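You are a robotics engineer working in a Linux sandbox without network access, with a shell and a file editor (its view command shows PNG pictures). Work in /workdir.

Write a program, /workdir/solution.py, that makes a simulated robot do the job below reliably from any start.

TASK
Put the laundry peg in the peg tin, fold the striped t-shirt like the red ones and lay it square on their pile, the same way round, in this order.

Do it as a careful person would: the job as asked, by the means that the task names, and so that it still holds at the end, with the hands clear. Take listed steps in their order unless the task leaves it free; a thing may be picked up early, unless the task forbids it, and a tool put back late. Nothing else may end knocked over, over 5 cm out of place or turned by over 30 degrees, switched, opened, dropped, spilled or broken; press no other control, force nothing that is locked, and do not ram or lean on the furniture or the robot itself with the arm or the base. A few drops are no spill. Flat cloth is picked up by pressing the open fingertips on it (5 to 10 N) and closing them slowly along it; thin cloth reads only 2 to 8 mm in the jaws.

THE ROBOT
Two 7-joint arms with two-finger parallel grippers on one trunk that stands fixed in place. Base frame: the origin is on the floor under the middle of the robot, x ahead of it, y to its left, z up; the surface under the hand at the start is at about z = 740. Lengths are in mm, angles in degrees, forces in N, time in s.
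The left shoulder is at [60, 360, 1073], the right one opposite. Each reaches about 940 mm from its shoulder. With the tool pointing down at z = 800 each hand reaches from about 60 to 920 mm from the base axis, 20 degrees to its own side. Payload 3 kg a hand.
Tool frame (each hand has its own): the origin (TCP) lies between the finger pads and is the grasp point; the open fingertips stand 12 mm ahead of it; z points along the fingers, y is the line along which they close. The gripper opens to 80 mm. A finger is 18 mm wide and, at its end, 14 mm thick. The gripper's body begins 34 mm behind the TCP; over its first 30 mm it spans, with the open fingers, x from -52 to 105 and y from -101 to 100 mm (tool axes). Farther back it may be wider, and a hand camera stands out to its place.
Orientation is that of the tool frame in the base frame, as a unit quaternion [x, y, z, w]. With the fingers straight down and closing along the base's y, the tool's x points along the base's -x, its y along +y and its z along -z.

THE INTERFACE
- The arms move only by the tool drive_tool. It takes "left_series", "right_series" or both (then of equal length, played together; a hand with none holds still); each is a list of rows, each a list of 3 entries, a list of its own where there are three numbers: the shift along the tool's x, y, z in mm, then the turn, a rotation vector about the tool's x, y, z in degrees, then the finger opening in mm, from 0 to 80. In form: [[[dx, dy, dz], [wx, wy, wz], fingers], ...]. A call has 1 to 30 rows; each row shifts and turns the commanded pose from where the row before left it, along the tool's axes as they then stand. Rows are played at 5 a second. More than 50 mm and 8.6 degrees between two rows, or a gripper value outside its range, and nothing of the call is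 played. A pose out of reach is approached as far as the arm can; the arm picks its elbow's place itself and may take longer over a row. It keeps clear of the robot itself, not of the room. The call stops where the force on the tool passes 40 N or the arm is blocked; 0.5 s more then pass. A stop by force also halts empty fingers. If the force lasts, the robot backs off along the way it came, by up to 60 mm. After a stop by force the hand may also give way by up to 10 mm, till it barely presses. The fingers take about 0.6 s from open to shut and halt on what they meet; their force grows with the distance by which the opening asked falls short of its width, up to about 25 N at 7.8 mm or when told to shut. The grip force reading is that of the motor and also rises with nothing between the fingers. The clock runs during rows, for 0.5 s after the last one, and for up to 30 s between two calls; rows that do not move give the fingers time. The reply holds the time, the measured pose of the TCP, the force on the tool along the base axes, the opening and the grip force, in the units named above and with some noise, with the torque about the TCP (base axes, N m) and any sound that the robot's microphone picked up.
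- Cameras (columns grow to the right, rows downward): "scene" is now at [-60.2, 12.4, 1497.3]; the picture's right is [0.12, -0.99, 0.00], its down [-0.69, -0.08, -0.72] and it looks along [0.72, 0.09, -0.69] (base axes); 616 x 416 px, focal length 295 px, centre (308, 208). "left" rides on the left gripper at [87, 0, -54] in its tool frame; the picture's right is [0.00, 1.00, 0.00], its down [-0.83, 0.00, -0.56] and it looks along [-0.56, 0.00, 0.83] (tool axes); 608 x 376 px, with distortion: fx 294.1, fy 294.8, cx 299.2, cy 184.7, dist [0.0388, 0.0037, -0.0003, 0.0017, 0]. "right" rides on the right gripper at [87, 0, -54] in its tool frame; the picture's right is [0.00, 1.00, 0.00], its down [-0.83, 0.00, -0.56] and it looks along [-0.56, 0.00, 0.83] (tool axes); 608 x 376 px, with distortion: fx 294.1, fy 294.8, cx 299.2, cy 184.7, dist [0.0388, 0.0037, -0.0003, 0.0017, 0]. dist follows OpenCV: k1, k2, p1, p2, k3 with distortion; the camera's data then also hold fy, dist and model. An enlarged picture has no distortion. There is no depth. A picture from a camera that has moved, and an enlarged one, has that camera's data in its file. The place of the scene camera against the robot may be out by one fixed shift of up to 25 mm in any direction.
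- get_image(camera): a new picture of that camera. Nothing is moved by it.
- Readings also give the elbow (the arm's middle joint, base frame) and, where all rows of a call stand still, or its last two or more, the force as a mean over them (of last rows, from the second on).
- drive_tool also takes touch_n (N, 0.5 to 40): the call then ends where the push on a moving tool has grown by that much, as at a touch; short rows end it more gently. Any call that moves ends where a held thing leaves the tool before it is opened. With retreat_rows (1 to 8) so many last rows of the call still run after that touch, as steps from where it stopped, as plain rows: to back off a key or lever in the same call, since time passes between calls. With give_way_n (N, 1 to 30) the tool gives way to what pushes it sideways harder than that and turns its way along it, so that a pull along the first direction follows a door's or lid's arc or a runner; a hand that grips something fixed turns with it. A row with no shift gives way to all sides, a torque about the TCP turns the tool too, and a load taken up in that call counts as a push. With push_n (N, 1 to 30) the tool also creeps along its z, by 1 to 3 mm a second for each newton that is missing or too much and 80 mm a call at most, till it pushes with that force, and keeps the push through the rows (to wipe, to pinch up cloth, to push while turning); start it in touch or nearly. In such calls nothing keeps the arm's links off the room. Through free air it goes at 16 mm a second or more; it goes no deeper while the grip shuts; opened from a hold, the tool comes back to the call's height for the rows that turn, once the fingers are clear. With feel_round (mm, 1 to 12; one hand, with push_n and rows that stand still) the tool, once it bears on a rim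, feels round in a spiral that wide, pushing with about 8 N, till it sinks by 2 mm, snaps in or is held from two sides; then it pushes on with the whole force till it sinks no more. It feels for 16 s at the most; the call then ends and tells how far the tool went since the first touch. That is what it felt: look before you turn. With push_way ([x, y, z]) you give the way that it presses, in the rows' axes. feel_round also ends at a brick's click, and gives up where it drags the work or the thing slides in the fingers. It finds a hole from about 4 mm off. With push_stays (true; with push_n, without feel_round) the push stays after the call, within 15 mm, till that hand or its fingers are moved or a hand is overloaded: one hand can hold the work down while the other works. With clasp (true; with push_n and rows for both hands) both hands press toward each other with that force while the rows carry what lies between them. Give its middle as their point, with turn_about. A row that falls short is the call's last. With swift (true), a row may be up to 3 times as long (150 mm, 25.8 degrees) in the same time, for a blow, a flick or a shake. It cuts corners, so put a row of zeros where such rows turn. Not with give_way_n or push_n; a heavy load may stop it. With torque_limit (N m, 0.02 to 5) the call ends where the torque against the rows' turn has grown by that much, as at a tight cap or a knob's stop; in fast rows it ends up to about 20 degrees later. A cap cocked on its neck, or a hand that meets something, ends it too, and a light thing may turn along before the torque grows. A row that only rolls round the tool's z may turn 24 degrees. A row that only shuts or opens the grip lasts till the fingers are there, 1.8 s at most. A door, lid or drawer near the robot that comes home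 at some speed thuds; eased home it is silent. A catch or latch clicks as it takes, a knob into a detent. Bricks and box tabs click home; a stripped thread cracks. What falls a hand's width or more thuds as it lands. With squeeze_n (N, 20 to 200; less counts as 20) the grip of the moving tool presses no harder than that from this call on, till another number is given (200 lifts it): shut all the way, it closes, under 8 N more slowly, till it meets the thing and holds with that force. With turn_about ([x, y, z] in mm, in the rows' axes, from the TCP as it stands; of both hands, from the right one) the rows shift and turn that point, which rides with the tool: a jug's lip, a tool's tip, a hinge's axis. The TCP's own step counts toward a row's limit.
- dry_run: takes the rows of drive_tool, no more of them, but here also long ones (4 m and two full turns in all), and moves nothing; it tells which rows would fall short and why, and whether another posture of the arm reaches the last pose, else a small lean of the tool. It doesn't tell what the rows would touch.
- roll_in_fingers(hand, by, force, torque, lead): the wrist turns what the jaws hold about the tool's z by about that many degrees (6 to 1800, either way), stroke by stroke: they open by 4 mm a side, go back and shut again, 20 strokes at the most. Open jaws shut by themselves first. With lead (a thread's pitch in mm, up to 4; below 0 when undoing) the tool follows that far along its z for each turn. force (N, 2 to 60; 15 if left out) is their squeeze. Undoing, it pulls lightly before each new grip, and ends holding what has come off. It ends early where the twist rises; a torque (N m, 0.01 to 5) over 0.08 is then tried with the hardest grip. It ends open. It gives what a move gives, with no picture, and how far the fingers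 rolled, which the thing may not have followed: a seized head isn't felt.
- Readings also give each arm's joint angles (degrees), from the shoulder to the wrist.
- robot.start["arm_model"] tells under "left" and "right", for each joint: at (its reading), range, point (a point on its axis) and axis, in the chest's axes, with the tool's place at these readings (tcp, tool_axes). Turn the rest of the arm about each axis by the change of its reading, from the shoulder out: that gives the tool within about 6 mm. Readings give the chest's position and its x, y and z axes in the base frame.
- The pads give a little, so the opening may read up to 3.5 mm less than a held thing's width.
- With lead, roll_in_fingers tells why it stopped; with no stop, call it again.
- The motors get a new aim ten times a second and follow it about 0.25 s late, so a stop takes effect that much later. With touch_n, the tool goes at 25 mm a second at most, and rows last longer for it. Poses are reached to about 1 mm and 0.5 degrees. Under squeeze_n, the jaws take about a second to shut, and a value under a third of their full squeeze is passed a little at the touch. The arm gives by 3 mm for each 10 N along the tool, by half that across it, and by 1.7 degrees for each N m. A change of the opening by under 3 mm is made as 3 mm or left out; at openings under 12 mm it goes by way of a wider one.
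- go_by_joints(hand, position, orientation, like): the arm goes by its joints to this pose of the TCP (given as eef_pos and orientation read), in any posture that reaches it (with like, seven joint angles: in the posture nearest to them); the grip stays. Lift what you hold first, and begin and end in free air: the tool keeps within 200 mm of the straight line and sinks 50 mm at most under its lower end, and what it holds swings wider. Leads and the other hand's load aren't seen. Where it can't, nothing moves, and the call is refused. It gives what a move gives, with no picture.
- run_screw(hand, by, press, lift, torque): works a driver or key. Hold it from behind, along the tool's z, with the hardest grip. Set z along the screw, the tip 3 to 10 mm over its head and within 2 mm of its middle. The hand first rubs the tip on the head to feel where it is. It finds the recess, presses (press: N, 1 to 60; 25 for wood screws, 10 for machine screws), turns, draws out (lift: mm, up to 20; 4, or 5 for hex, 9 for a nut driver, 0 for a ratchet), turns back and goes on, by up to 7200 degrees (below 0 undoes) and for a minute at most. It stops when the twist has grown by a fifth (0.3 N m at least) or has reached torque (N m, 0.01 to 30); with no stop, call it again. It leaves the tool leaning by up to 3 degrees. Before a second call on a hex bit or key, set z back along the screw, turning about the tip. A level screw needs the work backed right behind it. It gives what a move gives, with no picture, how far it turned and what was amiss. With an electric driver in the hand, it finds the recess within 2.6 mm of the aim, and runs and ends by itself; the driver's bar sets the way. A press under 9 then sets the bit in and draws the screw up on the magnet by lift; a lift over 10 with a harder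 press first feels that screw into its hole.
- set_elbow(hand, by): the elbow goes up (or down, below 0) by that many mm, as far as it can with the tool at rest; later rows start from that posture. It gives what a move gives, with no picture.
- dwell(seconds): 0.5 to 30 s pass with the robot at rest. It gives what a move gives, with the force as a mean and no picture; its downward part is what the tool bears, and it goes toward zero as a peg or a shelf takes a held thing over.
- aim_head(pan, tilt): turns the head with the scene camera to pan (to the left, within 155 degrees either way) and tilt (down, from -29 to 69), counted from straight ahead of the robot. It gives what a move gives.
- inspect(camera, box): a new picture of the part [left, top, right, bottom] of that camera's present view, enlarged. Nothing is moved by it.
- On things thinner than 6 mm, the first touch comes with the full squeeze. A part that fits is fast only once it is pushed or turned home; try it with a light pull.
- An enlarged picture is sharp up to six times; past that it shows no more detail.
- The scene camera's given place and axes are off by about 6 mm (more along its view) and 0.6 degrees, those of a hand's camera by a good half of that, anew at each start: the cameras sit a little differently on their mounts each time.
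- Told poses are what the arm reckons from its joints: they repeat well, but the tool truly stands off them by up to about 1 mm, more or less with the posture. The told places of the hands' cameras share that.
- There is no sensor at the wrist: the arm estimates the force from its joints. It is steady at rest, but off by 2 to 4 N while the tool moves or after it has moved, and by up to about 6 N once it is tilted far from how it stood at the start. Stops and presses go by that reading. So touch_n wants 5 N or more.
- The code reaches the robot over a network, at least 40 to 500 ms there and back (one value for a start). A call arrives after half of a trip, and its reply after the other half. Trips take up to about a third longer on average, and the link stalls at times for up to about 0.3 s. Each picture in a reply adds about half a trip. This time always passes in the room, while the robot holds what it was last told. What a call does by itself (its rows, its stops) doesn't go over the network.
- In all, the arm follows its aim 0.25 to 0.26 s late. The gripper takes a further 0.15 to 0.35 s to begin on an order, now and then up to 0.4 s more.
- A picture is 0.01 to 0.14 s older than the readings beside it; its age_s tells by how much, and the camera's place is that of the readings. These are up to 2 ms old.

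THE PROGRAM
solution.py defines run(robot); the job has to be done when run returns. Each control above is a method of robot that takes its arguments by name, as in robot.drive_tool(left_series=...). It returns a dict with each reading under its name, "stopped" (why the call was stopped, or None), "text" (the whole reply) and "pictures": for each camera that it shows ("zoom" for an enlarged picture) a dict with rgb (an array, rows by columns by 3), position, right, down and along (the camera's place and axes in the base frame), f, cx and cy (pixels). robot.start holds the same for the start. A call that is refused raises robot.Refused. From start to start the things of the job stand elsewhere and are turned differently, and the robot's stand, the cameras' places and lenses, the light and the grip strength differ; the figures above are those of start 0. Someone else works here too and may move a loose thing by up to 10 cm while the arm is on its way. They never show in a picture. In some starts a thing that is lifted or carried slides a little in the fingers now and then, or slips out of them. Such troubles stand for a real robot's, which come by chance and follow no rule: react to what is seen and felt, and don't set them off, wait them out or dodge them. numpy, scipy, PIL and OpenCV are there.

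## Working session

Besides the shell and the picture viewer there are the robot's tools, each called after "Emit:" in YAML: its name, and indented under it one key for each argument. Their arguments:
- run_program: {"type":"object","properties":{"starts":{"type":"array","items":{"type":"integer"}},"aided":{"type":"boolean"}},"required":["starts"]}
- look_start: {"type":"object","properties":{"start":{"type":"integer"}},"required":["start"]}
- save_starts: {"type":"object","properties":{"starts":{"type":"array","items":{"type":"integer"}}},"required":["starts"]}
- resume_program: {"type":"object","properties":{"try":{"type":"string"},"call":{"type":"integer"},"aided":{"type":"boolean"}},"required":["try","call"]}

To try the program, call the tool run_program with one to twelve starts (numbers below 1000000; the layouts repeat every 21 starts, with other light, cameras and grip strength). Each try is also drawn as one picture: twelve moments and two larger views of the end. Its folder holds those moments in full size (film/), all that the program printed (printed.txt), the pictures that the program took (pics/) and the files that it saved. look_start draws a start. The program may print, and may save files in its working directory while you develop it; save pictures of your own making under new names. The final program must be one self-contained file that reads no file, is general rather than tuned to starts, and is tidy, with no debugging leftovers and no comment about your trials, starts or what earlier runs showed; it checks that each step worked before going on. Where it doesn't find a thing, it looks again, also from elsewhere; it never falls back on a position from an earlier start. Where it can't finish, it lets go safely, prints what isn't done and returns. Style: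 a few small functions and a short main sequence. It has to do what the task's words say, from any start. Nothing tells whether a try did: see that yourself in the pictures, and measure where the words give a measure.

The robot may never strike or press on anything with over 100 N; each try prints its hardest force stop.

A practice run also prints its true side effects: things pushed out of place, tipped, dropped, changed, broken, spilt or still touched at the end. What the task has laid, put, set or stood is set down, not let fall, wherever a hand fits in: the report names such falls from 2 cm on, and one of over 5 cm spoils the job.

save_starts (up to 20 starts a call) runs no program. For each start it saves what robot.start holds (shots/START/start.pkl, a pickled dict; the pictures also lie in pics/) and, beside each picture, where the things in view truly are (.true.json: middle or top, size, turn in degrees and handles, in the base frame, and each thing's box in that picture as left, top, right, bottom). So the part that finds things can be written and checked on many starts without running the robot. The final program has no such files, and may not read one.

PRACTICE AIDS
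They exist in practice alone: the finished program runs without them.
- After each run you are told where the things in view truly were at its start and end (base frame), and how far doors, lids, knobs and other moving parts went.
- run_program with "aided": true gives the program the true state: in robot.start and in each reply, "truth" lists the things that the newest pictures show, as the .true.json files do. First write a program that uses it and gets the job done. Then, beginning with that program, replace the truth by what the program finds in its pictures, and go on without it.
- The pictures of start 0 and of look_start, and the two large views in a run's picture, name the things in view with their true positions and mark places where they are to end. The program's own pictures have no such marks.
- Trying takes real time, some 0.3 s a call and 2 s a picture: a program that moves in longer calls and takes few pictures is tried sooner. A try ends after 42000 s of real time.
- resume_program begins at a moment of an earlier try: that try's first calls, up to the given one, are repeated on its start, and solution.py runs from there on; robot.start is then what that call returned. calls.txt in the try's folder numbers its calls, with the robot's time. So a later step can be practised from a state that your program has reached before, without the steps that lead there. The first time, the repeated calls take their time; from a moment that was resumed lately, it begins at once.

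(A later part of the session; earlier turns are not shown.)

```bash
cd /workdir; cat src/c_move.py src/d_job.py
```

```text
# ---------------------------------------------------------------- moving

Aim = namedtuple('Aim', 'place turn opening', defaults=[None])


def shoulder(hand):
    return np.array([60.0, 360.0 * SIDE[hand], 1073.0])


def outward(hand, place):
    return heading(np.asarray(place)[:2] - shoulder(hand)[:2])


def upright(yaw, lean=0.0, toward=0.0):
    """Fingers down and closing across the heading yaw, then leant with their tips toward another heading."""
    tilt = Rotation.from_rotvec(lean * np.append(way(toward - 90), 0), degrees=True)
    return tilt * Rotation.from_euler('z', yaw, degrees=True) * Rotation.from_quat([0, 1, 0, 0])


def stretch(hand, aim):
    """How far the wrist is from the shoulder; the arm is straight at about 715."""
    fingers = aim.turn.apply([0, 0, 1])
    d = aim.place - 207 * fingers - shoulder(hand)
    return np.hypot(d @ fingers, np.linalg.norm(d - (d @ fingers) * fingers) - 88)


def first_in_reach(hand, aims, limit):
    aims = list(aims)
    return next((a for a in aims if stretch(hand, a) < limit), None) or min(aims, key=lambda a: stretch(hand, a))


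def in_air(hand, place, yaw, opening=None, most=75):
    """The hand at this place, leaning outward no more than the reach asks for."""
    place = np.array(place, float)
    return first_in_reach(hand, (Aim(place, upright(yaw, lean, outward(hand, place)), opening)
                                 for lean in range(0, most + 1, 3)), 690)


def on_table(hand, spot, yaw):
    """The hand with both fingertips level on the table: it turns off the yaw asked if it has to lean."""
    place, out = np.append(spot, TABLE + TIPS), outward(hand, spot)
    offs = [np.clip(wrap(yaw - out), -limit, limit) for limit in range(180, -1, -10)]
    return first_in_reach(hand, (Aim(place, upright(out + off, lean, out)) for off in offs for lean in range(0, 21, 2)
                                 if lean * abs(np.sin(np.radians(off))) <= 4), 704)


def reaches(hand, spot, yaw=0.0):
    return stretch(hand, on_table(hand, spot, yaw)) < 712


def raised(aim, by, opening=None):
    return Aim(aim.place + [0, 0, by], aim.turn, opening)


def looking_at(hand, spot, height, yaw=0.0):
    """The hand with its camera this high over the table and looking down at the spot."""
    def aim(lean):
        turn = upright(yaw, -lean, yaw)
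        ray = turn.apply([-0.40, 0, 0.92])
        return Aim(np.append(spot, TABLE) + ray * height / ray[2] - turn.apply(CAMERA), turn, 80)
    return first_in_reach(hand, map(aim, np.arange(min(15, (height - 170) / 20), -31, -3)), 690)


class Arms:
    def __init__(self, robot):
        self.robot, self.readings = robot, dict(robot.start)
        self.opening = {hand: 80.0 for hand in SIDE}

    def call(self, control, **arguments):
        reply = getattr(self.robot, control)(**arguments)
        self.readings.update(reply)
        return reply

    def now(self, hand):
        return Aim(np.array(self.readings[hand + '_eef_pos']), Rotation.from_quat(self.readings[hand + '_orientation']))

    def width(self, hand):
        return self.readings[hand + '_width']

    def holds(self, hand):
        return self.opening[hand] == 0 and self.width(hand) > 0.3

    def move(self, paths, step=47.0, rest=0, **options):
        """Take the hands together through their aims. Returns whether a touch that was asked for ended it."""
        paths = {hand: [path] if isinstance(path, Aim) else path for hand, path in paths.items()}
        at, rows = {hand: self.now(hand) for hand in paths}, {hand: [] for hand in paths}
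        swing = 17.0 if step > 50 else 8.4
        for leg in range(max(map(len, paths.values()))):
            to = {hand: path[min(leg, len(path) - 1)] for hand, path in paths.items()}
            shift = {hand: to[hand].place - at[hand].place for hand in paths}
            turn = {hand: (at[hand].turn.inv() * to[hand].turn).as_rotvec(degrees=True) for hand in paths}
            count = int(max(max(np.linalg.norm(shift[h]) / step, np.linalg.norm(turn[h]) / swing) for h in paths)) + 1
            for hand in paths:
                if to[hand].opening is not None:
                    self.opening[hand] = float(to[hand].opening)
                for row in range(count):
                    axes = at[hand].turn * Rotation.from_rotvec(turn[hand] * row / count, degrees=True)
                    rows[hand].append([axes.inv().apply(shift[hand] / count).tolist(),
                                       (turn[hand] / count).tolist(), self.opening[hand]])
            at = to
        for hand in paths:
            rows[hand] += [[[0, 0, 0], [0, 0, 0], self.opening[hand]]] * rest
        if step > 50:
            options['swift'] = True
        for first in range(0, len(rows[next(iter(rows))]), 30):
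            stopped = self.call('drive_tool', **{h + '_series': r[first:first + 30] for h, r in rows.items()},
                                **options)['stopped']
            if stopped and 'touch_n' in options and 'asked' in stopped:
                return True
            if stopped:
                raise Trouble(stopped)
        return False

    def travel(self, paths):
        """A brisk move through free air."""
        self.move(paths, step=95.0, rest=1)

    def carry(self, paths, **options):
        """A move that checks that every hand that was shut still holds something afterwards."""
        touched = self.move(paths, **options)
        if any(self.opening[hand] == 0 and not self.holds(hand) for hand in paths):
            raise Trouble('it slipped out of the fingers')
        return touched

    def pinch(self, aims, opening, height=10, shift=(0, 0)):
        """Press the open fingertips on cloth that is about this high at most, and shut them along it."""
        self.move({hand: [raised(aim, height + z, opening) for z in (65, 65, 25, 0)] for hand, aim in aims.items()}, step=95)
        paths = {hand: [self.now(hand)] * (3 + int(height / 5)) for hand in aims}
        for path in paths.values():
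            path.append(Aim(path[0].place + np.append(shift, 0), path[0].turn, 0))
        self.carry(paths, push_n=7)

    def picture(self, camera):
        return self.call('get_image', camera=camera)['pictures'][camera]

    def scene(self, corners):
        """The scene camera's enlarged picture of the room between these points."""
        camera = self.robot.start['pictures']['scene']
        col, row = project(camera, corners)
        rows, cols = camera['rgb'].shape[:2]
        box = np.clip([col.min(), row.min(), col.max(), row.max()], 0, [cols, rows] * 2)
        return self.call('inspect', camera='scene', box=box.astype(int).tolist())['pictures']['zoom']


# ---------------------------------------------------------------- the table

class Table:
    """Where things are: the near edge, the tin, the pile and the free stretch between them."""

    def __init__(self, arms):
        park(arms)
        view = survey(arms)
        self.tin, self.pile = find_box(view, view.blue, 125, 85), find_box(view, view.red, 229, 189)
        if self.tin is None or self.pile is None:
            raise Trouble('the tin or the pile is not in view')
        self.edge = find_edge(view) + 35
        self.middle = self.free_middle()
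        self.edge = find_edge(look_down(arms, self))

    def free_middle(self):
        lean = np.radians(self.pile.angle)
        low = self.pile.centre[1] + 115 * abs(np.sin(lean)) + 95 * abs(np.cos(lean)) + 240
        high = self.tin.centre[1] - 45 - 240
        return float(np.clip(0, low, high)) if low < high else (low + high) / 2

    @property
    def near_hand(self):
        return 'left' if self.middle > 0 else 'right'


def park(arms):
    arms.travel({hand: in_air(hand, [380, 520 * SIDE[hand], 1100], 0, 80) for hand in SIDE})


def aside(table, hand, opening=80):
    return in_air(hand, [470, np.clip(table.middle + 450 * SIDE[hand], -520, 520), 1020], -45 * SIDE[hand], opening)


def survey(arms):
    picture = arms.scene([[x, y, TABLE] for x in (470, 1050) for y in (-760, 620)])
    return View(picture, (440, -800), (1080, 620), TABLE + 15, 2.5)


def look_at(arms, hand, spot, height, level, yaw=0.0, half=(220, 240), others=None):
    arms.travel({hand: looking_at(hand, spot, height, yaw), **(others or {})})
    return View(arms.picture(hand), np.subtract(spot, half), np.add(spot, half), level, 2.0 if height > 260 else 1.5)


def look_down(arms, table, height=530, level=TABLE + 5):
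    """The whole free stretch from above."""
    hand = table.near_hand
    return look_at(arms, hand, (table.edge + 0.32 * height, table.middle), height, level, half=(0.6 * height, 400),
                   others={OTHER[hand]: aside(table, OTHER[hand])})


def rise(arms, hands, by=110):
    """Let go and take the hands straight up."""
    arms.move({hand: [raised(arms.now(hand), 0, min(80, arms.width(hand) + 28)), raised(arms.now(hand), by)]
               for hand in hands})


def let_go(arms, table):
    """Bring whatever is still held down on the free stretch, and open."""
    held = [hand for hand in SIDE if arms.holds(hand)]
    free = [hand for hand in SIDE if hand not in held]
    if free:
        rise(arms, free, 60)
        arms.travel({hand: aside(table, hand) for hand in free})
    if held:
        apart = 110 * (len(held) - 1)
        spots = {hand: [table.edge + 140, table.middle + apart * SIDE[hand]] for hand in held}
        heights = (max(900, arms.now(held[0]).place[2]), TABLE + 60)
        arms.move({hand: [in_air(hand, spots[hand] + [z], -60 * SIDE[hand]) for z in heights] for hand in held})
        rise(arms, held)


# ---------------------------------------------------------------- the peg

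def along(hand, box):
    """The yaw at which the fingers close across the box's length."""
    out = outward(hand, box.centre)
    return out + wrap(box.angle - out, 180)


def seek_peg(arms, table):
    park(arms)
    peg = find_peg(survey(arms)) or find_peg(look_down(arms, table))
    return peg


def pick_peg(arms, table, hand, peg):
    for height in (290, 170):
        view = look_at(arms, hand, peg.centre, height, TABLE + 12, along(hand, peg),
                       others={OTHER[hand]: aside(table, OTHER[hand])})
        peg = find_peg(view)
        if peg is None:
            raise Trouble('the peg is not where it was')
    grasp = in_air(hand, np.append(peg.centre, TABLE + TIPS + 4), along(hand, peg), most=18)
    arms.move({hand: raised(grasp, 28, 46)})
    arms.move({hand: grasp}, touch_n=8)
    arms.carry({hand: [raised(arms.now(hand), 0, 0), raised(grasp, 30)]})


def set_peg_down(arms, hand, spot, floor, yaw):
    aim = in_air(hand, np.append(spot, floor + TIPS + 4), yaw, most=9)
    arms.carry({hand: raised(aim, 40)})
    arms.carry({hand: aim}, touch_n=6)
    arms.move({hand: [raised(arms.now(hand), 0, arms.width(hand) + 14), raised(aim, 100)]})


def peg_in_tin(arms, table):
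    view = look_at(arms, 'left', table.tin.centre, 220, TABLE + 14, along('left', table.tin))
    tin = find_box(view, view.blue, 125, 85)
    if tin is None:
        return False
    table.tin = tin
    inside = morph(view.hull(view.blue | (np.hypot(view.x - tin.centre[0], view.y - tin.centre[1]) < 45)),
                   cv2.MORPH_ERODE, view.size(12))
    return morph(inside & ~view.blue, cv2.MORPH_OPEN, view.size(6)).sum() * view.res ** 2 > 450


def bring_peg_to_tin(arms, table):
    hand = 'left'
    arms.carry({hand: raised(arms.now(hand), 90)})
    for height in (130, 60):
        yaw = along(hand, table.tin)
        arms.carry({hand: in_air(hand, np.append(table.tin.centre - 0.4 * height * way(yaw), TABLE + 50 + height), yaw)},
                   rest=1)
        view = View(arms.picture(hand), table.tin.centre - 220, table.tin.centre + 220, TABLE + 33, 1.5)
        table.tin = find_box(view, view.blue, 125, 85) or table.tin
    set_peg_down(arms, hand, table.tin.centre, TABLE + 4, along(hand, table.tin))


def put_peg_in_tin(arms, table):
    for _ in range(7):
        try:
            peg = seek_peg(arms, table)
            if peg is None:
                if peg_in_tin(arms, table):
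                    return
                move_shirt_off(arms, table)
            elif np.linalg.norm(peg.centre - shoulder('left')[:2]) < 775:
                pick_peg(arms, table, 'left', peg)
                bring_peg_to_tin(arms, table)
                if peg_in_tin(arms, table):
                    return
            else:
                pick_peg(arms, table, 'right', peg)
                spot = np.array([table.edge + 48, min(table.middle - 60, -40)])
                arms.carry({'right': [raised(arms.now('right'), 60), in_air('right', np.append(spot, 850), -60)]})
                set_peg_down(arms, 'right', spot, TABLE, -60)
        except Trouble as trouble:
            print('peg:', trouble)
            let_go(arms, table)
    raise Trouble('the peg is not in the tin')


def move_shirt_off(arms, table):
    """Draw the shirt aside, to see what lies under it."""
    hand, spot = pinch_corner(arms, table, look_down(arms, table))
    away = [table.edge + 110, spot[1] + (150 if spot[1] < table.middle + 60 else -200)]
    arms.carry({hand: [in_air(hand, place, 0) for place in (np.append(spot, 900), away + [900], away + [800])]})
    rise(arms, [hand])


# ---------------------------------------------------------------- opening the shirt

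def facing(hand):
    """The yaw at which two hands hold a sheet between them, their cameras outward."""
    return -90.0 * SIDE[hand]


def pinch_corner(arms, table, view):
    """Take the shirt by the corner that sticks out at its near left."""
    tip = farthest_tip(view.points(view.shirt()), way(120), 36)
    hand = 'right' if np.linalg.norm(tip - shoulder('right')[:2]) < 805 else 'left'
    arms.travel({OTHER[hand]: aside(table, OTHER[hand])})
    arms.pinch({hand: on_table(hand, tip, 30 if hand == 'right' else -60)}, 36, height=20)
    return hand, tip


def trail(arms, table, hand):
    """Let the shirt hang from the hand, draw it out on the table, and find the corner that trails."""
    other, side, x = OTHER[hand], SIDE[hand], table.edge + 135
    places = [arms.now(hand).place + [0, 0, 130], [x, table.middle - 60 * side, 1300]]
    arms.carry({hand: [in_air(hand, place, facing(hand)) for place in places], other: aside(table, other)}, step=70)
    places = [[x, table.middle - 150 * side, 1270], [x, table.middle + 270 * side, 885]]
    arms.carry({hand: [in_air(hand, place, facing(hand)) for place in places]})
    view = look_at(arms, other, (x, table.middle - 50 * side), 340, TABLE + 5, facing(other), half=(200, 290))
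    tip = farthest_tip(view.points(view.shirt()), [0, -side], 30)
    return tip, np.linalg.norm(tip - arms.now(hand).place[:2]) + 85


def take_far_corner(arms, table, hand):
    """With a corner in this hand, get the corner that is farthest from it into the other one."""
    other = OTHER[hand]
    for _ in range(6):
        tip, length = trail(arms, table, hand)
        if length > 420:
            return arms.pinch({other: on_table(other, tip, facing(other))}, 32)
        arms.move({hand: raised(arms.now(hand), -70), other: aside(table, other)})
        rise(arms, [hand], 50)
        arms.pinch({hand: on_table(hand, tip, facing(hand) / 2)}, 36, height=15)
    raise Trouble('the shirt does not hang free')


def sheet(table, x, z, span):
    return {hand: in_air(hand, [x, table.middle + SIDE[hand] * span / 2, z], facing(hand)) for hand in SIDE}


def sweep(table, span, places):
    """Both hands' paths through these (x, height over the table)."""
    return {hand: [sheet(table, x, TABLE + z, span)[hand] for x, z in places] for hand in SIDE}


def span_of(arms):
    return np.linalg.norm(arms.now('left').place - arms.now('right').place)


def lift_sheet(arms, table, span):
    aims = sheet(table, table.edge + 150, 1215, span)
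    arms.carry({hand: [raised(arms.now(hand), 70), aim] for hand, aim in aims.items()})


def see_hanging(arms, table):
    """The scene camera's view of the hanging shirt, its striped part, and how level the stripes run (-1 to 1)."""
    (x, _, z), span = arms.now('left').place, span_of(arms)
    low, high = (TABLE, table.middle - span / 2 - 100), (z - 20, table.middle + span / 2 + 100)
    picture = arms.scene([[x, y, height] for height in (low[0], high[0] + 60) for y in (low[1], high[1])])
    view = View(picture, low, high, x, 2.5, upright=True)
    stripes = view.stripes(view.shirt())
    striped = view.blobs(np.abs(stripes) > 0.6, 3000)
    if not striped:
        raise Trouble('the shirt is not in view')
    return view, view.points(striped[0]), stripes[striped[0]].mean().real


def lay_away(arms, table, depth, span):
    """Lay the lowest part of the hanging shirt on the table, so that it trails toward the robot."""
    x = min(table.edge + depth - 5, 860)
    arms.carry(sweep(table, span, [(x - depth - 25, depth + 25), (x, 85)]))
    return x


def take_trailing_corner(arms, table, keeper, x):
    hand = OTHER[keeper]
    rise(arms, [hand], 60)
    view = look_at(arms, hand, (table.edge + 110, table.middle), 360, TABLE + 5, facing(hand), half=(190, 300))
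    mask = view.shirt(view.x < x - 60)
    striped = morph(np.abs(view.stripes(mask)) > 0.6, cv2.MORPH_OPEN, view.size(14))
    tip = farthest_tip(view.points(striped), [-1, -0.5 * SIDE[keeper]])
    tip[0] = max(tip[0], table.edge + 22)
    arms.pinch({hand: on_table(hand, tip, heading(arms.now(keeper).place[:2] - tip))}, 36)


def hold_by_sleeves(arms, table, view):
    """From a heap to a sheet that hangs square from both hands. Returns how far it hangs down."""
    keeper, _ = pinch_corner(arms, table, view)
    take_far_corner(arms, table, keeper)
    for _ in range(7):
        lift_sheet(arms, table, max(span_of(arms) + 10, 290))
        arms.carry(sheet(table, table.edge + 150, 1215, 550), step=10, touch_n=5)
        span = span_of(arms)
        _, points, level = see_hanging(arms, table)
        depth = 1215 - points[:, 0].min()
        if level > 0.7 and depth > 270:
            return depth
        if span > 485 and depth > 200:
            lowest = points[points[:, 0] < points[:, 0].min() + 50]
            keeper = 'right' if lowest[:, 1].mean() > table.middle else 'left'
            take_trailing_corner(arms, table, keeper, lay_away(arms, table, depth, span - 25))
        else:
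            arms.move({hand: raised(arms.now(hand), 0, 0 if hand == keeper else 40) for hand in SIDE}, rest=2)
            take_far_corner(arms, table, keeper)
    raise Trouble('the shirt does not open')


def hold_by_hem(arms, table, depth):
    """Lay the sheet down and lift it by the two corners that trail. Returns whether its front faces the robot."""
    lay_away(arms, table, depth, span_of(arms) - 25)
    rise(arms, SIDE, 70)
    view = look_down(arms, table, 400)
    points = view.points(view.shirt())
    corners = {hand: farthest_tip(points, [-1, SIDE[hand]], 46) for hand in SIDE}
    if not 220 < np.linalg.norm(corners['left'] - corners['right']) < 310:
        raise Trouble('the hem does not lie straight')
    arms.pinch({hand: on_table(hand, corners[hand], facing(hand)) for hand in SIDE}, 30)
    lift_sheet(arms, table, span_of(arms) + 3)
    view, points, level = see_hanging(arms, table)
    if level < 0.6:
        raise Trouble('the shirt does not hang square')
    return shows_heart(view, view.shirt())


# ---------------------------------------------------------------- folding

FOLD = 88.0                        # u of the side folds


def lay_in_half(arms, table, front_to_robot):
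    """Lay the upper half down on its front, and the hem half back over it."""
    ahead = -1 if front_to_robot else 1
    collar = table.edge + (255 if front_to_robot else 15)
    path = [(-50, 450), (-25, 425), (300, 165), (215, 170), (120, 110), (36, 26)]
    arms.carry(sweep(table, span_of(arms), [(collar + ahead * x, z) for x, z in path]), step=40)
    rise(arms, SIDE, 70)
    return Lie((collar + ahead * 440, table.middle), 0 if front_to_robot else 180)


def fold_in(arms, hand, lie, grip, line):
    """Take the cloth at this (u, v) and lay it over the fold line at that u."""
    u, v = grip
    out = np.sign(u)
    yaw = wrap(lie.angle, 180)
    arms.pinch({hand: on_table(hand, lie.place(grip), yaw)}, 28, shift=-10 * out * lie.axes[0])
    radius = abs(u - line) - 14
    arc = [(0.65, 0.55), (0, 0.8), (-0.65, 0.55), (-1, 0)]
    places = [np.append(lie.place([line + out * x * radius, v]), TABLE + TIPS + 16 + z * radius) for x, z in arc]
    arms.carry({hand: [in_air(hand, place, yaw, most=20) for place in places]}, step=35)
    rise(arms, [hand], 70)


def fold_sides(arms, table, lie):
    for _ in range(3):
        view = look_down(arms, table, 450, TABLE + 8)
        points = lie.own(view.points(view.shirt()))
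        sides = [side for side in (1, -1) if (side * points[:, 0]).max() > FOLD + 24]
        if not sides:
            return
        for side in sides:
            reach = (side * points[:, 0]).max()
            grip = farthest_tip(points, [side, 0], 75 if reach > 200 else 42)
            hand = 'left' if side * lie.axes[0, 1] > 0 else 'right'
            arms.travel({OTHER[hand]: aside(table, OTHER[hand])})
            fold_in(arms, hand, lie, grip, side * FOLD)
    look_down(arms, table, 450, TABLE + 8)


# ---------------------------------------------------------------- stacking

def look_at_pile(arms, table, level):
    return look_at(arms, 'right', table.pile.centre, 400, level, half=(250, 270), others={'left': aside(table, 'left')})


def find_pile(arms, table):
    """The pile's top, with the heading of its collar end as the angle."""
    view = look_at_pile(arms, table, TABLE + 34)
    box = find_box(view, view.footprint(view.red, 24), 229, 189)
    if box is None:
        raise Trouble('the pile is not in view')
    u, v = Lie(box.centre, box.angle).own(np.stack([view.x, view.y], -1)).transpose(2, 0, 1)
    dark = np.maximum(0, blur(view.light, 7) - blur(view.light, 1))
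    collar = [dark[(np.abs(u) < 40) & (np.abs(sign * v - 58) < 24)].mean()
              + 0.02 * np.mean(~view.red[(np.abs(u) < 30) & (np.abs(sign * v - box.length / 2 + 8) < 5)])
              for sign in (1, -1)]
    return box._replace(angle=wrap(box.angle + 180 * (collar[1] > collar[0])))


def packet_of(view, mask, angle):
    """The middle of the folded shirt's crease, its collar's heading, its length and its width."""
    box = box_round(view.points(mask))
    angle += wrap(box.angle - angle, 90)
    own = Lie(box.centre, angle).own(view.points(mask))
    width, length = np.ptp(own, axis=0)
    return Box(box.centre, length, width, angle)


def lay_on_pile(arms, table, angle):
    hand = 'right'
    pile = table.pile = find_pile(arms, table)
    view = look_down(arms, table, 400, TABLE + 14)
    packet = packet_of(view, view.shirt(), angle)
    arms.travel({'left': aside(table, 'left')})
    crease = packet.centre - (packet.length / 2 - 14) * way(packet.angle)
    options = [(wrap(packet.angle + side), pile.angle - side) for side in (90, -90)]
    yaw, new_yaw = min(options, key=lambda o: max(abs(o[0] - outward(hand, crease) - 45), abs(o[1] - outward(hand, pile.centre) - 45)))
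    arms.pinch({hand: on_table(hand, crease, yaw)}, 56, height=24)
    top, toward = TABLE + 42 + TIPS, way(pile.angle)
    lift = [np.append(crease + 25 * way(packet.angle), TABLE + 110),
            np.append(crease + 110 * way(packet.angle), top + packet.length + 25)]
    end = pile.centre - (packet.length / 2 - 14) * toward
    lay = [np.append(pile.centre + 125 * toward, top + packet.length + 20),
           np.append(pile.centre + 110 * toward, top + packet.length - 15),
           np.append(end + 70 * toward, top + 110), np.append(end, top + 14)]
    between = in_air(hand, (lift[-1] + lay[0]) / 2, (yaw + new_yaw) / 2)
    arms.carry({hand: [in_air(hand, place, yaw) for place in lift] + [between, in_air(hand, lay[0], new_yaw)]}, step=35)
    peek(arms, hand)
    arms.carry({hand: [in_air(hand, place, new_yaw) for place in lay[1:]]}, step=35)
    rise(arms, [hand])
    view = look_at_pile(arms, table, TABLE + 56)
    laid = packet_of(view, view.footprint(view.shirt(), 12), pile.angle)
    print('pile', np.round(np.hstack(pile)), 'laid', np.round(np.hstack(laid)))


def peek(arms, hand):
    pass


def fold_and_stack(arms, table):
    for _ in range(ATTEMPTS):
        try:
            depth = hold_by_sleeves(arms, table, look_down(arms, table))
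            lie = lay_in_half(arms, table, hold_by_hem(arms, table, depth))
            fold_sides(arms, table, lie)
            return lay_on_pile(arms, table, lie.angle)
        except Trouble as trouble:
            print('shirt:', trouble)
            let_go(arms, table)
    raise Trouble('the shirt is not folded on the pile')


ATTEMPTS = 4


def run(robot):
    arms = Arms(robot)
    try:
        table = Table(arms)
        put_peg_in_tin(arms, table)
        table.middle = table.free_middle()
        fold_and_stack(arms, table)
    except Trouble as trouble:
        print('Not done:', trouble)
    park(arms)
```

```bash
cd /workdir; sed -n 150,464p src_A/d_job.py; cat dev/wrap.py dev/build.sh dev/x.py dev/story.py; ls runs; ls runs/* | head -80
```

```text
            let_go(arms, table)
    raise Trouble('the peg is not in the tin')


def move_shirt_off(arms, table):
    """Draw the shirt aside, to see what lies under it."""
    hand, spot = pinch_heap(arms, table)
    away = [table.edge + 110, spot[1] + (150 if spot[1] < table.middle + 60 else -200)]
    arms.carry({hand: [in_air(hand, place, 0) for place in (np.append(spot, 900), away + [900], away + [800])]})
    rise(arms, [hand])


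# ---------------------------------------------------------------- opening the shirt

def facing(hand):
    """The yaw at which two hands hold a sheet between them, their cameras outward."""
    return -90.0 * SIDE[hand]


def pinch_heap(arms, table, view=None):
    hand = table.near_hand
    view = view or look_down(arms, table)
    mask = view.shirt()
    beyond = np.maximum(0, np.hypot(view.x - shoulder(hand)[0], view.y - shoulder(hand)[1]) - 775)
    spot = view.points(mask)[np.argmax((distance_to(view, ~mask) - 2 * beyond)[mask])]
    arms.pinch({hand: on_table(hand, spot, -45 * SIDE[hand])}, 60, height=40)
    return hand, spot


def trail(arms, table, hand):
    """Let the shirt hang from the hand, draw it out on the table, and find the corner that trails."""
    other, side, x = OTHER[hand], SIDE[hand], table.edge + 135
    places = [arms.now(hand).place + [0, 0, 130], [x, table.middle - 60 * side, 1300]]
    arms.carry({hand: [in_air(hand, place, facing(hand)) for place in places], other: aside(table, other)}, step=70)
    places = [[x, table.middle - 150 * side, 1270], [x, table.middle + 270 * side, 885]]
    arms.carry({hand: [in_air(hand, place, facing(hand)) for place in places]})
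    view = look_at(arms, other, (x, table.middle - 50 * side), 340, TABLE + 5, facing(other), half=(200, 290))
    tip = farthest_tip(view.points(view.shirt()), [0, -side])
    return tip, np.linalg.norm(tip - arms.now(hand).place[:2]) + 85


def hold_two_corners(arms, table, view):
    hand, _ = pinch_heap(arms, table, view)
    other = OTHER[hand]
    for turn in range(4):
        tip, length = trail(arms, table, hand)
        if turn > 0 and length > 420:
            return arms.pinch({other: on_table(other, tip, facing(other))}, 44)
        arms.move({hand: raised(arms.now(hand), -70), other: aside(table, other)})
        rise(arms, [hand], 50)
        arms.pinch({hand: on_table(hand, tip, facing(hand) / 2)}, 44)
    raise Trouble('the shirt does not hang free')


def sheet(table, x, z, span):
    return {hand: in_air(hand, [x, table.middle + SIDE[hand] * span / 2, z], facing(hand)) for hand in SIDE}


def span_of(arms):
    return np.linalg.norm(arms.now('left').place - arms.now('right').place)


def hang_taut(arms, table):
    """Lift the shirt with both hands and draw it taut. Returns the scene camera's view of it and its stripes."""
    x, z, span = table.edge + 150, 1200, max(span_of(arms) - 10, 290)
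    arms.carry({hand: [raised(arms.now(hand), 70), aim] for hand, aim in sheet(table, x, z, span).items()})
    arms.carry(sheet(table, x, z, 545), step=10, touch_n=5)
    span = span_of(arms) - 22
    arms.carry(sheet(table, x, z, span), rest=1)
    low, high = (TABLE, table.middle - span / 2 - 60), (z - 20, table.middle + span / 2 + 60)
    picture = arms.scene([[x, y, height] for height in (low[0], high[0] + 60) for y in (low[1], high[1])])
    view = View(picture, low, high, x, 2.5, upright=True)
    stripes = view.stripes(view.shirt())
    striped = view.blobs(np.abs(stripes) > 0.6, 3000)
    if not striped:
        raise Trouble('the shirt is not in view')
    return view.points(striped[0]), stripes[striped[0]].mean().real


def take_trailing_corner(arms, table, keeper, depth):
    """Lay the shirt's lowest part on the table, and move the other hand to the corner that trails."""
    hand, span = OTHER[keeper], span_of(arms)
    x = min(table.edge + depth + 15, 880)
    start, end = sheet(table, x - depth - 25, TABLE + depth + 25, span), sheet(table, x, 835, span)
    arms.carry({h: [start[h], end[h]] for h in SIDE})
    rise(arms, [hand], 60)
    view = look_at(arms, hand, (table.edge + 110, table.middle), 360, TABLE + 5, facing(hand), half=(190, 300))
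    mask = view.shirt(view.x < x - 60)
    striped = morph(np.abs(view.stripes(mask)) > 0.6, cv2.MORPH_OPEN, view.size(14))
    tip = farthest_tip(view.points(striped), [-1, 0.3 * SIDE[keeper]])
    tip[0] = max(tip[0], table.edge + 28)
    arms.pinch({hand: on_table(hand, tip, heading(arms.now(keeper).place[:2] - tip))}, 44)


def spread_out(arms, table, view):
    """From a heap to a sheet that lies across the table, held last by a hem corner and the sleeve on its side."""
    hold_two_corners(arms, table, view)
    sleeve = table.near_hand
    for _ in range(4):
        points, level = hang_taut(arms, table)
        if level < -0.3:
            span = span_of(arms)
            grips = {sleeve: (215, 215 + span / 2), OTHER[sleeve]: (130, 215 - span / 2)}
            lay_toward(arms, Lie((table.edge + 75, table.middle - 220 * SIDE[sleeve]), 90 * SIDE[sleeve]), grips)
            return rise(arms, SIDE)
        lowest = points[points[:, 0] < points[:, 0].min() + 50]
        sleeve = table.near_hand if level > 0.65 else 'right' if lowest[:, 1].mean() > table.middle else 'left'
        take_trailing_corner(arms, table, sleeve, arms.now(sleeve).place[2] - points[:, 0].min())
    raise Trouble('the shirt does not open')


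# ---------------------------------------------------------------- folding

HEM_GRIP, SLEEVE_GRIP = (138.0, 22.0), (182.0, 330.0)      # where the inner fingertips take hold
JAW = 34.0                                                 # the opening for taking an edge
FOLD = 90.0                                                # u of the side folds


def side_grips(lie):
    sleeve = 'left' if lie.axes[1, 1] > 0 else 'right'
    return {sleeve: SLEEVE_GRIP, OTHER[sleeve]: HEM_GRIP}


def pinch_far_side(arms, lie):
    grips = side_grips(lie)
    arms.pinch({hand: on_table(hand, lie.place([lie.far * (u + JAW / 2), v]), wrap(lie.angle, 180) % 180 - 90 + facing(hand))
                for hand, (u, v) in grips.items()}, JAW)
    return grips


def lay_toward(arms, lie, grips):
    """Hang the shirt far out and lay it down toward the robot, so that it comes to lie as given."""
    ends = {hand: lie.place([-lie.far * (u - 5), v]) for hand, (u, v) in grips.items()}
    x = min(60 + np.sqrt(895 ** 2 - (end[1] - shoulder(hand)[1]) ** 2) for hand, end in ends.items())
    x = min(x, lie.origin[0] + 330)
    paths = {}
    for hand, (u, _) in grips.items():
        top = [x, ends[hand][1], TABLE + TIPS + 262 + u]
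        start = arms.now(hand).place
        places = [[start[0] - 10, start[1], start[2] + 70]] if start[2] < 900 else []
        places += [top, top, (np.array(top) + np.append(ends[hand], 772)) / 2, np.append(ends[hand], 772)]
        paths[hand] = [in_air(hand, place, facing(hand)) for place in places]
    arms.carry(paths)


def fold_side(arms, lie, grips, sign, lines):
    """Carry the held side over its fold line, which lies at these u by the hem and by the collar, and let go."""
    paths, inward = {}, heading(-sign * lie.axes[0])
    for hand, (u, v) in grips.items():
        line = np.interp(v, [0, 440], lines)
        radius, yaw = u - line, wrap(lie.angle, 180) % 180 - 90 + facing(hand)
        path = [in_air(hand, np.append(lie.place([sign * (line + out * radius), v]), TABLE + TIPS + 12 + up * radius), yaw)
                for out, up in ((0.6, 0.6), (0, 0.8), (-0.6, 0.6))]
        end = np.append(lie.place([sign * (line - radius + 8), v]), TABLE + TIPS + 16)
        turn = upright(yaw, -12, inward)
        path += [Aim(end, turn), Aim(end, turn, 22), Aim(end + np.append(22 * way(inward), 4), turn),
                 Aim(end + np.append(30 * way(inward), 100), turn)]
        paths[hand] = path
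    arms.move(paths, step=35)


def turn_over(arms, table, lie, fold):
    """Take the far side and lay the shirt down on its other face; then fold the side that is held."""
    grips = pinch_far_side(arms, lie)
    side = np.sign(lie.axes[1, 1])
    goal = Lie((table.edge + (FOLD + 14 if fold else 75), table.middle - 220 * side), 90 * side)
    lay_toward(arms, goal, grips)
    if fold:
        fold_side(arms, goal, grips, -goal.far, (FOLD, FOLD))
    else:
        rise(arms, SIDE)


def far_side_open(view, mask, lie):
    parts = [(90, 0), (160, 0), (160, 80)], [(203, 250), (247, 328), (200, 360)]
    return abs(wrap(lie.angle - 90, 180)) < 40 and all(share_seen(view, mask, lie, part, 20) > 0.5 for part in parts)


def near_fold(view, mask, lie):
    """How far the folded near edge is from the centre line, by the hem and by the collar."""
    u, v = (lie.own(view.points(mask)) * [-lie.far, 1]).T
    rows = np.arange(20, 400, 20)
    edge = [u[np.abs(v - row) < 10].max(initial=0) for row in rows]
    line = np.polyfit(rows, edge, 1)
    return np.polyval(line, [0, 440]), np.abs(np.polyval(line, rows) - edge).max()


def fold_sides(arms, table):
    folded = False
    for _ in range(9):
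        view = look_down(arms, table)
        mask = view.shirt()
        lie = fit_shirt(view, mask)
        if not far_side_open(view, mask, lie):
            spread_out(arms, table, view)
            folded = False
            continue
        near, crooked = near_fold(view, mask, lie)
        if folded and crooked < 25 and np.abs(near - FOLD).max() < 35:
            return fold_side(arms, lie, pinch_far_side(arms, lie), lie.far, 2 * FOLD - near)
        folded = shows_heart(view, mask)
        turn_over(arms, table, lie, folded)
    raise Trouble('the shirt does not lie flat')


def strip_of(view, mask):
    """How the shirt lies with its sides folded, and its length."""
    box = box_round(view.points(mask))
    plain = view.points(morph(mask & (np.abs(view.stripes(mask)) < 0.5), cv2.MORPH_OPEN, view.size(12)))
    if not len(plain):
        raise Trouble('the collar is not in view')
    angle = box.angle + 180 * ((plain.mean(0) - box.centre) @ way(box.angle) < 0)
    return Lie(box.centre - box.length / 2 * way(angle), angle), box


def fold_in_half(arms, table):
    view = look_down(arms, table)
    lie, box = strip_of(view, view.shirt())
    if box.length < 380 or box.width > 235:
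        raise Trouble('the sides are not folded neatly')
    start, end = lie.place([0, 6]), lie.place([0, box.length - 42])
    hand = min(SIDE, key=lambda h: max(np.linalg.norm(p - shoulder(h)[:2]) for p in (start, end)))
    yaw = wrap(lie.angle + 90, 180)
    arms.pinch({hand: on_table(hand, start, yaw), }, JAW + 6, height=16)
    places = [np.append(start + share * (end - start), TABLE + TIPS + z) for share, z in HALF_PATH]
    arms.carry({hand: [in_air(hand, place, yaw, most=24) for place in places]}, step=35)
    over = np.append(lie.axes[1], 0)
    at = arms.now(hand)
    arms.move({hand: [raised(at, 0, 24), Aim(at.place + 25 * over + [0, 0, 4], at.turn),
                      Aim(at.place + 30 * over + [0, 0, 110], at.turn)]})
    return lie.angle


HALF_PATH = (0.08, 55), (0.3, 110), (0.6, 115), (0.88, 65), (1, 26)


# ---------------------------------------------------------------- stacking

def look_at_pile(arms, table, level):
    return look_at(arms, 'right', table.pile.centre, 400, level, half=(250, 270), others={'left': aside(table, 'left')})


def find_pile(arms, table):
    """The pile's top, with the heading of its collar end as the angle."""
    view = look_at_pile(arms, table, TABLE + 34)
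    box = find_box(view, view.footprint(view.red, 24), 229, 189)
    if box is None:
        raise Trouble('the pile is not in view')
    u, v = Lie(box.centre, box.angle).own(np.stack([view.x, view.y], -1)).transpose(2, 0, 1)
    dark = np.maximum(0, blur(view.light, 7) - blur(view.light, 1))
    collar = [dark[(np.abs(u) < 40) & (np.abs(sign * v - 58) < 24)].mean()
              + 0.02 * np.mean(~view.red[(np.abs(u) < 30) & (np.abs(sign * v - box.length / 2 + 8) < 5)])
              for sign in (1, -1)]
    return box._replace(angle=wrap(box.angle + 180 * (collar[1] > collar[0])))


def packet_of(view, mask, angle):
    """The middle of the folded shirt's crease, its collar's heading, its length and its width."""
    box = box_round(view.points(mask))
    angle += wrap(box.angle - angle, 90)
    own = Lie(box.centre, angle).own(view.points(mask))
    width, length = np.ptp(own, axis=0)
    return Box(box.centre, length, width, angle)


def lay_on_pile(arms, table, angle):
    hand = 'right'
    view = look_down(arms, table)
    packet = packet_of(view, view.shirt(), angle)
    if not (190 < packet.length < 275 and packet.width < 235):
        raise Trouble('the shirt is not folded neatly')
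    pile = table.pile = find_pile(arms, table)
    yaw = wrap(packet.angle + 90, 180)
    crease = packet.centre - (packet.length / 2 - 6) * way(packet.angle)
    arms.pinch({hand: on_table(hand, crease, yaw)}, 56, height=28)
    top, toward = TABLE + 42 + TIPS, way(pile.angle)
    new_yaw = yaw + wrap(pile.angle - packet.angle - 180)
    lift = [np.append(crease + 25 * way(packet.angle), TABLE + 110),
            np.append(crease + 110 * way(packet.angle), top + packet.length + 25)]
    end = pile.centre - (packet.length / 2 - 14) * toward
    lay = [np.append(pile.centre + 125 * toward, top + packet.length + 20),
           np.append(pile.centre + 110 * toward, top + packet.length - 15),
           np.append(end + 70 * toward, top + 110), np.append(end, top + 14)]
    arms.carry({hand: [in_air(hand, place, yaw) for place in lift] + [in_air(hand, place, new_yaw) for place in lay]},
               step=35)
    rise(arms, [hand])
    view = look_at_pile(arms, table, TABLE + 56)
    laid = packet_of(view, view.footprint(view.shirt(), 12), pile.angle)
    print('pile', pile, 'laid', laid)


def fold_and_stack(arms, table):
    for _ in range(ATTEMPTS):
        try:
            fold_sides(arms, table)
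            return lay_on_pile(arms, table, fold_in_half(arms, table))
        except Trouble as trouble:
            print('shirt:', trouble)
            let_go(arms, table)
    raise Trouble('the shirt is not folded on the pile')


ATTEMPTS = 4


def run(robot):
    arms = Arms(robot)
    try:
        table = Table(arms)
        put_peg_in_tin(arms, table)
        table.middle = table.free_middle()
        fold_and_stack(arms, table)
    except Trouble as trouble:
        print('Not done:', trouble)
    park(arms)


# ================= development logging =================
import os, time, pickle, functools, traceback
_LOG = open('log.txt', 'w'); _T0 = time.time(); _S = {'n': 0, 'calls': 0, 't': 0.0, 'truth': None, 'depth': 0}
START = int(os.getcwd().split('start')[-1].split('_')[0]) if 'start' in os.getcwd() else 0
class TimeUp(BaseException): pass
def _f(x):
    if isinstance(x, (Arms, Table, View)): return '.'
    if isinstance(x, Lie): return f'Lie({_f(x.origin)},{x.angle:.1f})'
    if isinstance(x, Aim): return f'Aim({_f(x.place)})'
    if isinstance(x, np.ndarray): return str(np.round(x.astype(float), 1).tolist()) if x.size < 9 else '[..]'
    if isinstance(x, (float, np.floating)): return f'{x:.2f}'
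    if isinstance(x, (tuple, list)): return '(' + ','.join(map(_f, x)) + ')'
    if isinstance(x, dict): return '{' + ','.join(f'{k[0]}:{_f(v)}' for k, v in x.items()) + '}'
    return str(x)
def log(*a): print('  ' * _S['depth'] + ' '.join(map(_f, a)), file=_LOG, flush=True)
_call = Arms.call
def _logged_call(self, control, **kw):
    if _S['t'] > globals().get('LIMIT', 1e9): raise TimeUp()
    r = _call(self, control, **kw); _S['calls'] += 1; _S['t'] = r.get('time_s', _S['t'])
    if control in ('get_image', 'inspect'):
        _S['truth'] = r.get('truth'); _S['pic'] = next(iter(r['pictures'].values()))
        for t in r.get('truth') or []:
            if t['name'].startswith('striped'): log('  truth', t['centre'], t.get('own_corners'), 'neck', t.get('neck'), 'open', t.get('lies_open'), 'top', t.get('top_z'))
    else:
        hs = [h for h in SIDE if h + '_series' in kw]
        log(f"#{_S['calls']} t{r['time_s']} r{time.time() - _T0:.0f}", *[k for k in kw if 'series' not in k], *[f"{h[0].upper()}{np.round(r[h + '_eef_pos']).astype(int).tolist()} F{np.round(r[h + '_contact_force']).astype(int).tolist()} w{r[h + '_width']} g{r[h + '_grasp_force']:.0f}" for h in hs], r['stopped'] or '')
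    return r
Arms.call = _logged_call
_vinit = View.__init__
def _logged_view(self, picture, *a, **k):
    _S['n'] += 1; self.n = _S['n']; name = f"v{_S['n']:02d}_{_S.get('where', '')}"; self.name = name
    pickle.dump((picture, a, k, _S['truth']), open(name + '.pkl', 'wb')); log('  view', name)
    _vinit(self, picture, *a, **k)
    cv2.imwrite(name + '.png', self.rgb[::-1, ::-1, ::-1])
View.__init__ = _logged_view
def _traced(name, where=True):
    fn = globals()[name]
    @functools.wraps(fn)
    def g(*a, **k):
        old = _S.get('where', '')
        if where: log('>', name, *a); _S['where'] = name; _S['depth'] += 1
        try: r = fn(*a, **k)
        except Trouble as e: log('! ', name, e); raise
        finally:
            if where: _S['depth'] -= 1; _S['where'] = old
        if r is not None: log('<', name, r)
        return r
    globals()[name] = g
for _n in TRACE_STEPS.split():
    if _n in globals(): _traced(_n)
for _n in TRACE_VALUES.split():
    if _n in globals(): _traced(_n, False)
_run = run
def run(robot):
    try: (globals().get('dev_run') or _run)(robot)
    except TimeUp: log('TIME UP'); print('TIME UP')
    except Exception: log(traceback.format_exc()); print(traceback.format_exc()[-600:])
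    print('sim time', _S['t'])
#!/bin/bash
# usage: build.sh [final | extra.py]
cd /workdir
if [ "$1" = final ]; then cat src/[a-z]_*.py > solution.py; else cat src/[a-z]_*.py dev/names.py $1 dev/wrap.py > solution.py; fi
python3 -m py_compile solution.py

LIMIT = 260
ATTEMPTS = 2
def peek(arms, hand):
    p = arms.now(hand).place
    pic = arms.scene([p + [0, y, z] for y in (-220, 220) for z in (-320, 60)])
    cv2.imwrite(f"peek{_S['calls']}.png", pic['rgb'][..., ::-1])

def lay_flat(arms, table):
    span, e = span_of(arms), table.edge
    arms.carry(sweep(table, span, [(e + 150, 455)]), rest=3)
    arms.carry(sweep(table, span, [(e + 240, 455), (e + 330, 440), (e + 335, 370), (e + 325, 280), (e + 280, 200), (e + 220, 150)]), step=110)
    arms.scene([[x, y, TABLE] for x in (470, 1100) for y in (-400, 400)])
    arms.carry(sweep(table, span, [(e + 40, 26)]))
    rise(arms, SIDE, 70)
    view = look_down(arms, table, 560)
    return fit_shirt(view, view.shirt())

def fold_in_half(arms, table, lie):
    view = look_down(arms, table, 560)
    own = lie.own(view.points(view.shirt()))
    hem = own[:, 1].min(); mid = own[own[:, 1] < hem + 60, 0]; mid = (mid.min() + mid.max()) / 2
    turns = {h: upright(facing(h), 17, facing(h)) for h in SIDE}
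    arms.pinch({h: Aim(np.append(lie.place([mid - SIDE[h] * 62, hem + 24]), TABLE + TIPS), turns[h]) for h in SIDE}, 32, height=14)
    c = table.edge + 25
    path = [(c - 20, 45), (c - 188, 40), (c - 120, 120), (c, 170), (c + 105, 115), (c + 188, 32)]
    y = lie.place([mid, 200])[1]
    arms.carry({h: [Aim(np.array([x, y + SIDE[h] * 62, TABLE + z]), turns[h]) for x, z in path] for h in SIDE}, step=40)
    rise(arms, SIDE, 70)

if __import__('os').getcwd().endswith(('start3', 'start15')):
    def fold_and_stack(arms, table):
        for _ in range(2):
            try:
                depth = hold_by_sleeves(arms, table, look_down(arms, table))
                hold_by_hem(arms, table, depth)
                lie = lay_flat(arms, table)
                fold_sides(arms, table, lie)
                fold_in_half(arms, table, lie)
                return lay_on_pile(arms, table, 0)
            except Trouble as trouble:
                print('shirt:', trouble)
                let_go(arms, table)
import sys,re,numpy as np
# compact story of the unfolding
last=None;t=0;pos={}
for line in open(sys.argv[1]):
    s=line.strip()
    m=re.match(r'#(\d+) t([\d.]+)',s)
    if m:
        n,t=m.group(1),m.group(2)
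        for h,p,w in re.findall(r'([LR])\[([^\]]*)\] F\[[^\]]*\] w([\d.]+)',s): pos[h]=(np.array(eval(p)),float(w))
        if 'push_n' in s and len(sys.argv)>2: print('  pinch',n,t,re.sub(r'^.*push_n ','',s).replace(', ',','))
        if 'stopped' in s and 'asked' not in s: print('  STOP',n,s[-150:])
        continue
    if s.startswith('truth'):
        m=re.match(r'truth \(.*?\) (\(\(.*\)\)) neck (\(.*?\)) open ([\d.]+)',s)
        if m: last=np.array(list(eval(m.group(1)))+[eval(m.group(2))]); op=m.group(3)
    if s.startswith('view'): v=s.split()[1][:3]
    held=''
    if last is not None:
        for h,(p,w) in pos.items():
            if w<15:
                d=np.linalg.norm(last-p,axis=1); held+=f" {h}:{['H0','H1','S2','S3','N'][d.argmin()]}@{d.min():.0f}w{w}"
    if s.startswith('< trail'): print(f'#{n} t{t} {v} trail',s[8:],held)
    if s.startswith('< see_hanging'):
        sp=np.linalg.norm(pos['L'][0]-pos['R'][0]); print(f'#{n} t{t} {v} hang span {sp:.0f} level',s.split(',')[-1][:-1],'depth',round(pos['L'][0][2]-last[:,2].min()),held)
    if s.startswith('!') or s.startswith('< shows') or re.match(r'> (hold_by|lay_in|fold_|lay_on|lay_flat|take_trail)',s): print(f'#{n} t{t}',s[:110])
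003_start6
004_start0
005_start12
005_start16
005_start18
005_start5
005_start6
005_start8
006_start0
006_start1
006_start10
006_start11
006_start13
006_start14
006_start16
006_start2
006_start3
006_start4
006_start7
006_start9
008_start0
008_start1
008_start13
008_start15
008_start3
009_start0
009_start1
009_start15
009_start2
009_start3
runs/003_start6:
pics

runs/004_start0:
calls.txt
film
film.png
hang.pkl
hangz.pkl
heap_scene.pkl
heap_top.pkl
heap_topz.pkl
pics
pile_scene.pkl
pile_topz.pkl
printed.txt
solution.py

runs/005_start12:
calls.txt
film
film.png
heap.pkl
pics
printed.txt
scene.pkl
solution.py
table.pkl

runs/005_start16:
calls.txt
film
film.png
heap.pkl
pics
printed.txt
scene.pkl
solution.py
table.pkl

runs/005_start18:
calls.txt
film
film.png
heap.pkl
peg.pkl
peg_hand.pkl
pics
pile.pkl
printed.txt
scene.pkl
solution.py
table.pkl

runs/005_start5:
calls.txt
film
film.png
heap.pkl
pics
printed.txt
scene.pkl
solution.py
table.pkl

runs/005_start6:
calls.txt
film
film.png
heap.pkl
pics
printed.txt
scene.pkl
solution.py
table.pkl

runs/005_start8:
calls.txt
film
film.png
```

View /workdir/start0/pics/000_scene.png

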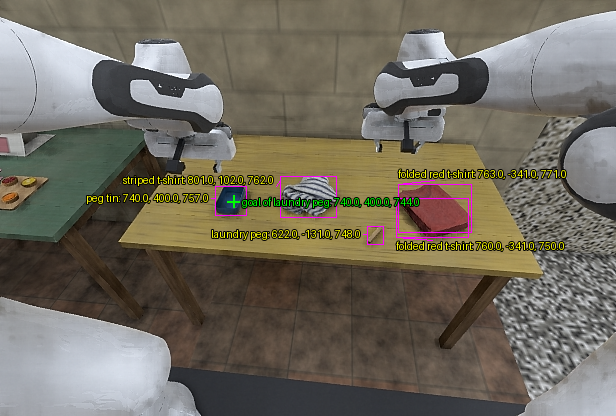

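```bash
cd /workdir; which gcc cc g++ clang tcc rustc go as ld; python3 -V; python3 -m pip list 2>/dev/null | head -40; free -g; for d in runs/006* runs/008* runs/009*; do echo $d $(stat -c %y $d/printed.txt | cut -c6-19) $(grep -o '^ *#[0-9]* t[0-9.]* r[0-9]*' $d/log.txt 2>/dev/null| tail -1); done; ls runs/009_start0 runs/009_start1 | head -120
```

```text
Python 3.13.15
               total        used        free      shared  buff/cache   available
Mem:               3           0           3           0           0           3
Swap:              0           0           0
runs/006_start0 12-29 06:41:43
runs/006_start1 12-29 06:30:08
runs/006_start10 12-29 06:45:07
runs/006_start11 12-29 06:28:43
runs/006_start13 12-29 06:28:36
runs/006_start14 12-29 06:34:14
runs/006_start16 12-29 06:44:19
runs/006_start2 12-29 06:37:31
runs/006_start3 12-29 06:32:24
runs/006_start4 12-29 06:36:12
runs/006_start7 12-29 06:30:27
runs/006_start9 12-29 06:39:50
runs/008_start0 12-29 09:27:31 #163 t330.3 r7276
runs/008_start1 12-29 08:35:20 #163 t280.4 r4145
runs/008_start13 12-29 08:02:26 #97 t153.8 r2171
runs/008_start15 12-29 08:42:13 #147 t277.1 r4558
runs/008_start3 12-29 09:20:15 #167 t324.8 r6839
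runs/009_start0 12-29 10:59:44 #126 t263.1 r4418
runs/009_start1 12-29 11:02:48 #127 t262.3 r4600
runs/009_start15 12-29 11:00:36 #121 t260.1 r4469
runs/009_start2 12-29 11:13:40 #127 t263.4 r5253
runs/009_start3 12-29 11:13:13 #122 t264.4 r5227
runs/009_start0:
calls.txt
film
film.png
log.txt
peek125.png
pics
printed.txt
solution.py
v01_.pkl
v01_.png
v02_.pkl
v02_.png
v03_seek_peg.pkl
v03_seek_peg.png
v04_pick_peg.pkl
v04_pick_peg.png
v05_pick_peg.pkl
v05_pick_peg.png
v06_bring_peg_to_tin.pkl
v06_bring_peg_to_tin.png
v07_bring_peg_to_tin.pkl
v07_bring_peg_to_tin.png
v08_peg_in_tin.pkl
v08_peg_in_tin.png
v09_.pkl
v09_.png
v10_trail.pkl
v10_trail.png
v11_trail.pkl
v11_trail.png
v12_see_hanging.pkl
v12_see_hanging.png
v13_take_trailing_corner.pkl
v13_take_trailing_corner.png
v14_see_hanging.pkl
v14_see_hanging.png
v15_trail.pkl
v15_trail.png
v16_see_hanging.pkl
v16_see_hanging.png
v17_take_trailing_corner.pkl
v17_take_trailing_corner.png
v18_see_hanging.pkl
v18_see_hanging.png
v19_hold_by_hem.pkl
v19_hold_by_hem.png
v20_see_hanging.pkl
v20_see_hanging.png
v21_fold_sides.pkl
v21_fold_sides.png
v22_fold_sides.pkl
v22_fold_sides.png
v23_fold_sides.pkl
v23_fold_sides.png
v24_fold_sides.pkl
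v24_fold_sides.png
v25_find_pile.pkl
v25_find_pile.png
v26_lay_on_pile.pkl
v26_lay_on_pile.png

runs/009_start1:
calls.txt
film
film.png
log.txt
pics
printed.txt
solution.py
v01_.pkl
v01_.png
v02_.pkl
v02_.png
v03_seek_peg.pkl
v03_seek_peg.png
v04_pick_peg.pkl
v04_pick_peg.png
v05_pick_peg.pkl
v05_pick_peg.png
v06_seek_peg.pkl
v06_seek_peg.png
v07_pick_peg.pkl
v07_pick_peg.png
v08_pick_peg.pkl
v08_pick_peg.png
v09_bring_peg_to_tin.pkl
v09_bring_peg_to_tin.png
v10_bring_peg_to_tin.pkl
v10_bring_peg_to_tin.png
v11_peg_in_tin.pkl
v11_peg_in_tin.png
v12_.pkl
v12_.png
v13_trail.pkl
v13_trail.png
v14_trail.pkl
v14_trail.png
v15_trail.pkl
v15_trail.png
v16_trail.pkl
v16_trail.png
v17_trail.pkl
v17_trail.png
v18_see_hanging.pkl
v18_see_hanging.png
v19_take_trailing_corner.pkl
v19_take_trailing_corner.png
v20_see_hanging.pkl
v20_see_hanging.png
v21_trail.pkl
v21_trail.png
v22_see_hanging.pkl
v22_see_hanging.png
v23_take_trailing_corner.pkl
v23_take_trailing_corner.png
v24_see_hanging.pkl
v24_see_hanging.png
v25_trail.pkl
v25_trail.pngwhich: no gcc in (/usr/local/sbin:/usr/local/bin:/usr/sbin:/usr/bin:/sbin:/bin)
which: no cc in (/usr/local/sbin:/usr/local/bin:/usr/sbin:/usr/bin:/sbin:/bin)
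which: no g++ in (/usr/local/sbin:/usr/local/bin:/usr/sbin:/usr/bin:/sbin:/bin)
which: no clang in (/usr/local/sbin:/usr/local/bin:/usr/sbin:/usr/bin:/sbin:/bin)
which: no tcc in (/usr/local/sbin:/usr/local/bin:/usr/sbin:/usr/bin:/sbin:/bin)
which: no rustc in (/usr/local/sbin:/usr/local/bin:/usr/sbin:/usr/bin:/sbin:/bin)
which: no go in (/usr/local/sbin:/usr/local/bin:/usr/sbin:/usr/bin:/sbin:/bin)
which: no as in (/usr/local/sbin:/usr/local/bin:/usr/sbin:/usr/bin:/sbin:/bin)
which: no ld in (/usr/local/sbin:/usr/local/bin:/usr/sbin:/usr/bin:/sbin:/bin)
```

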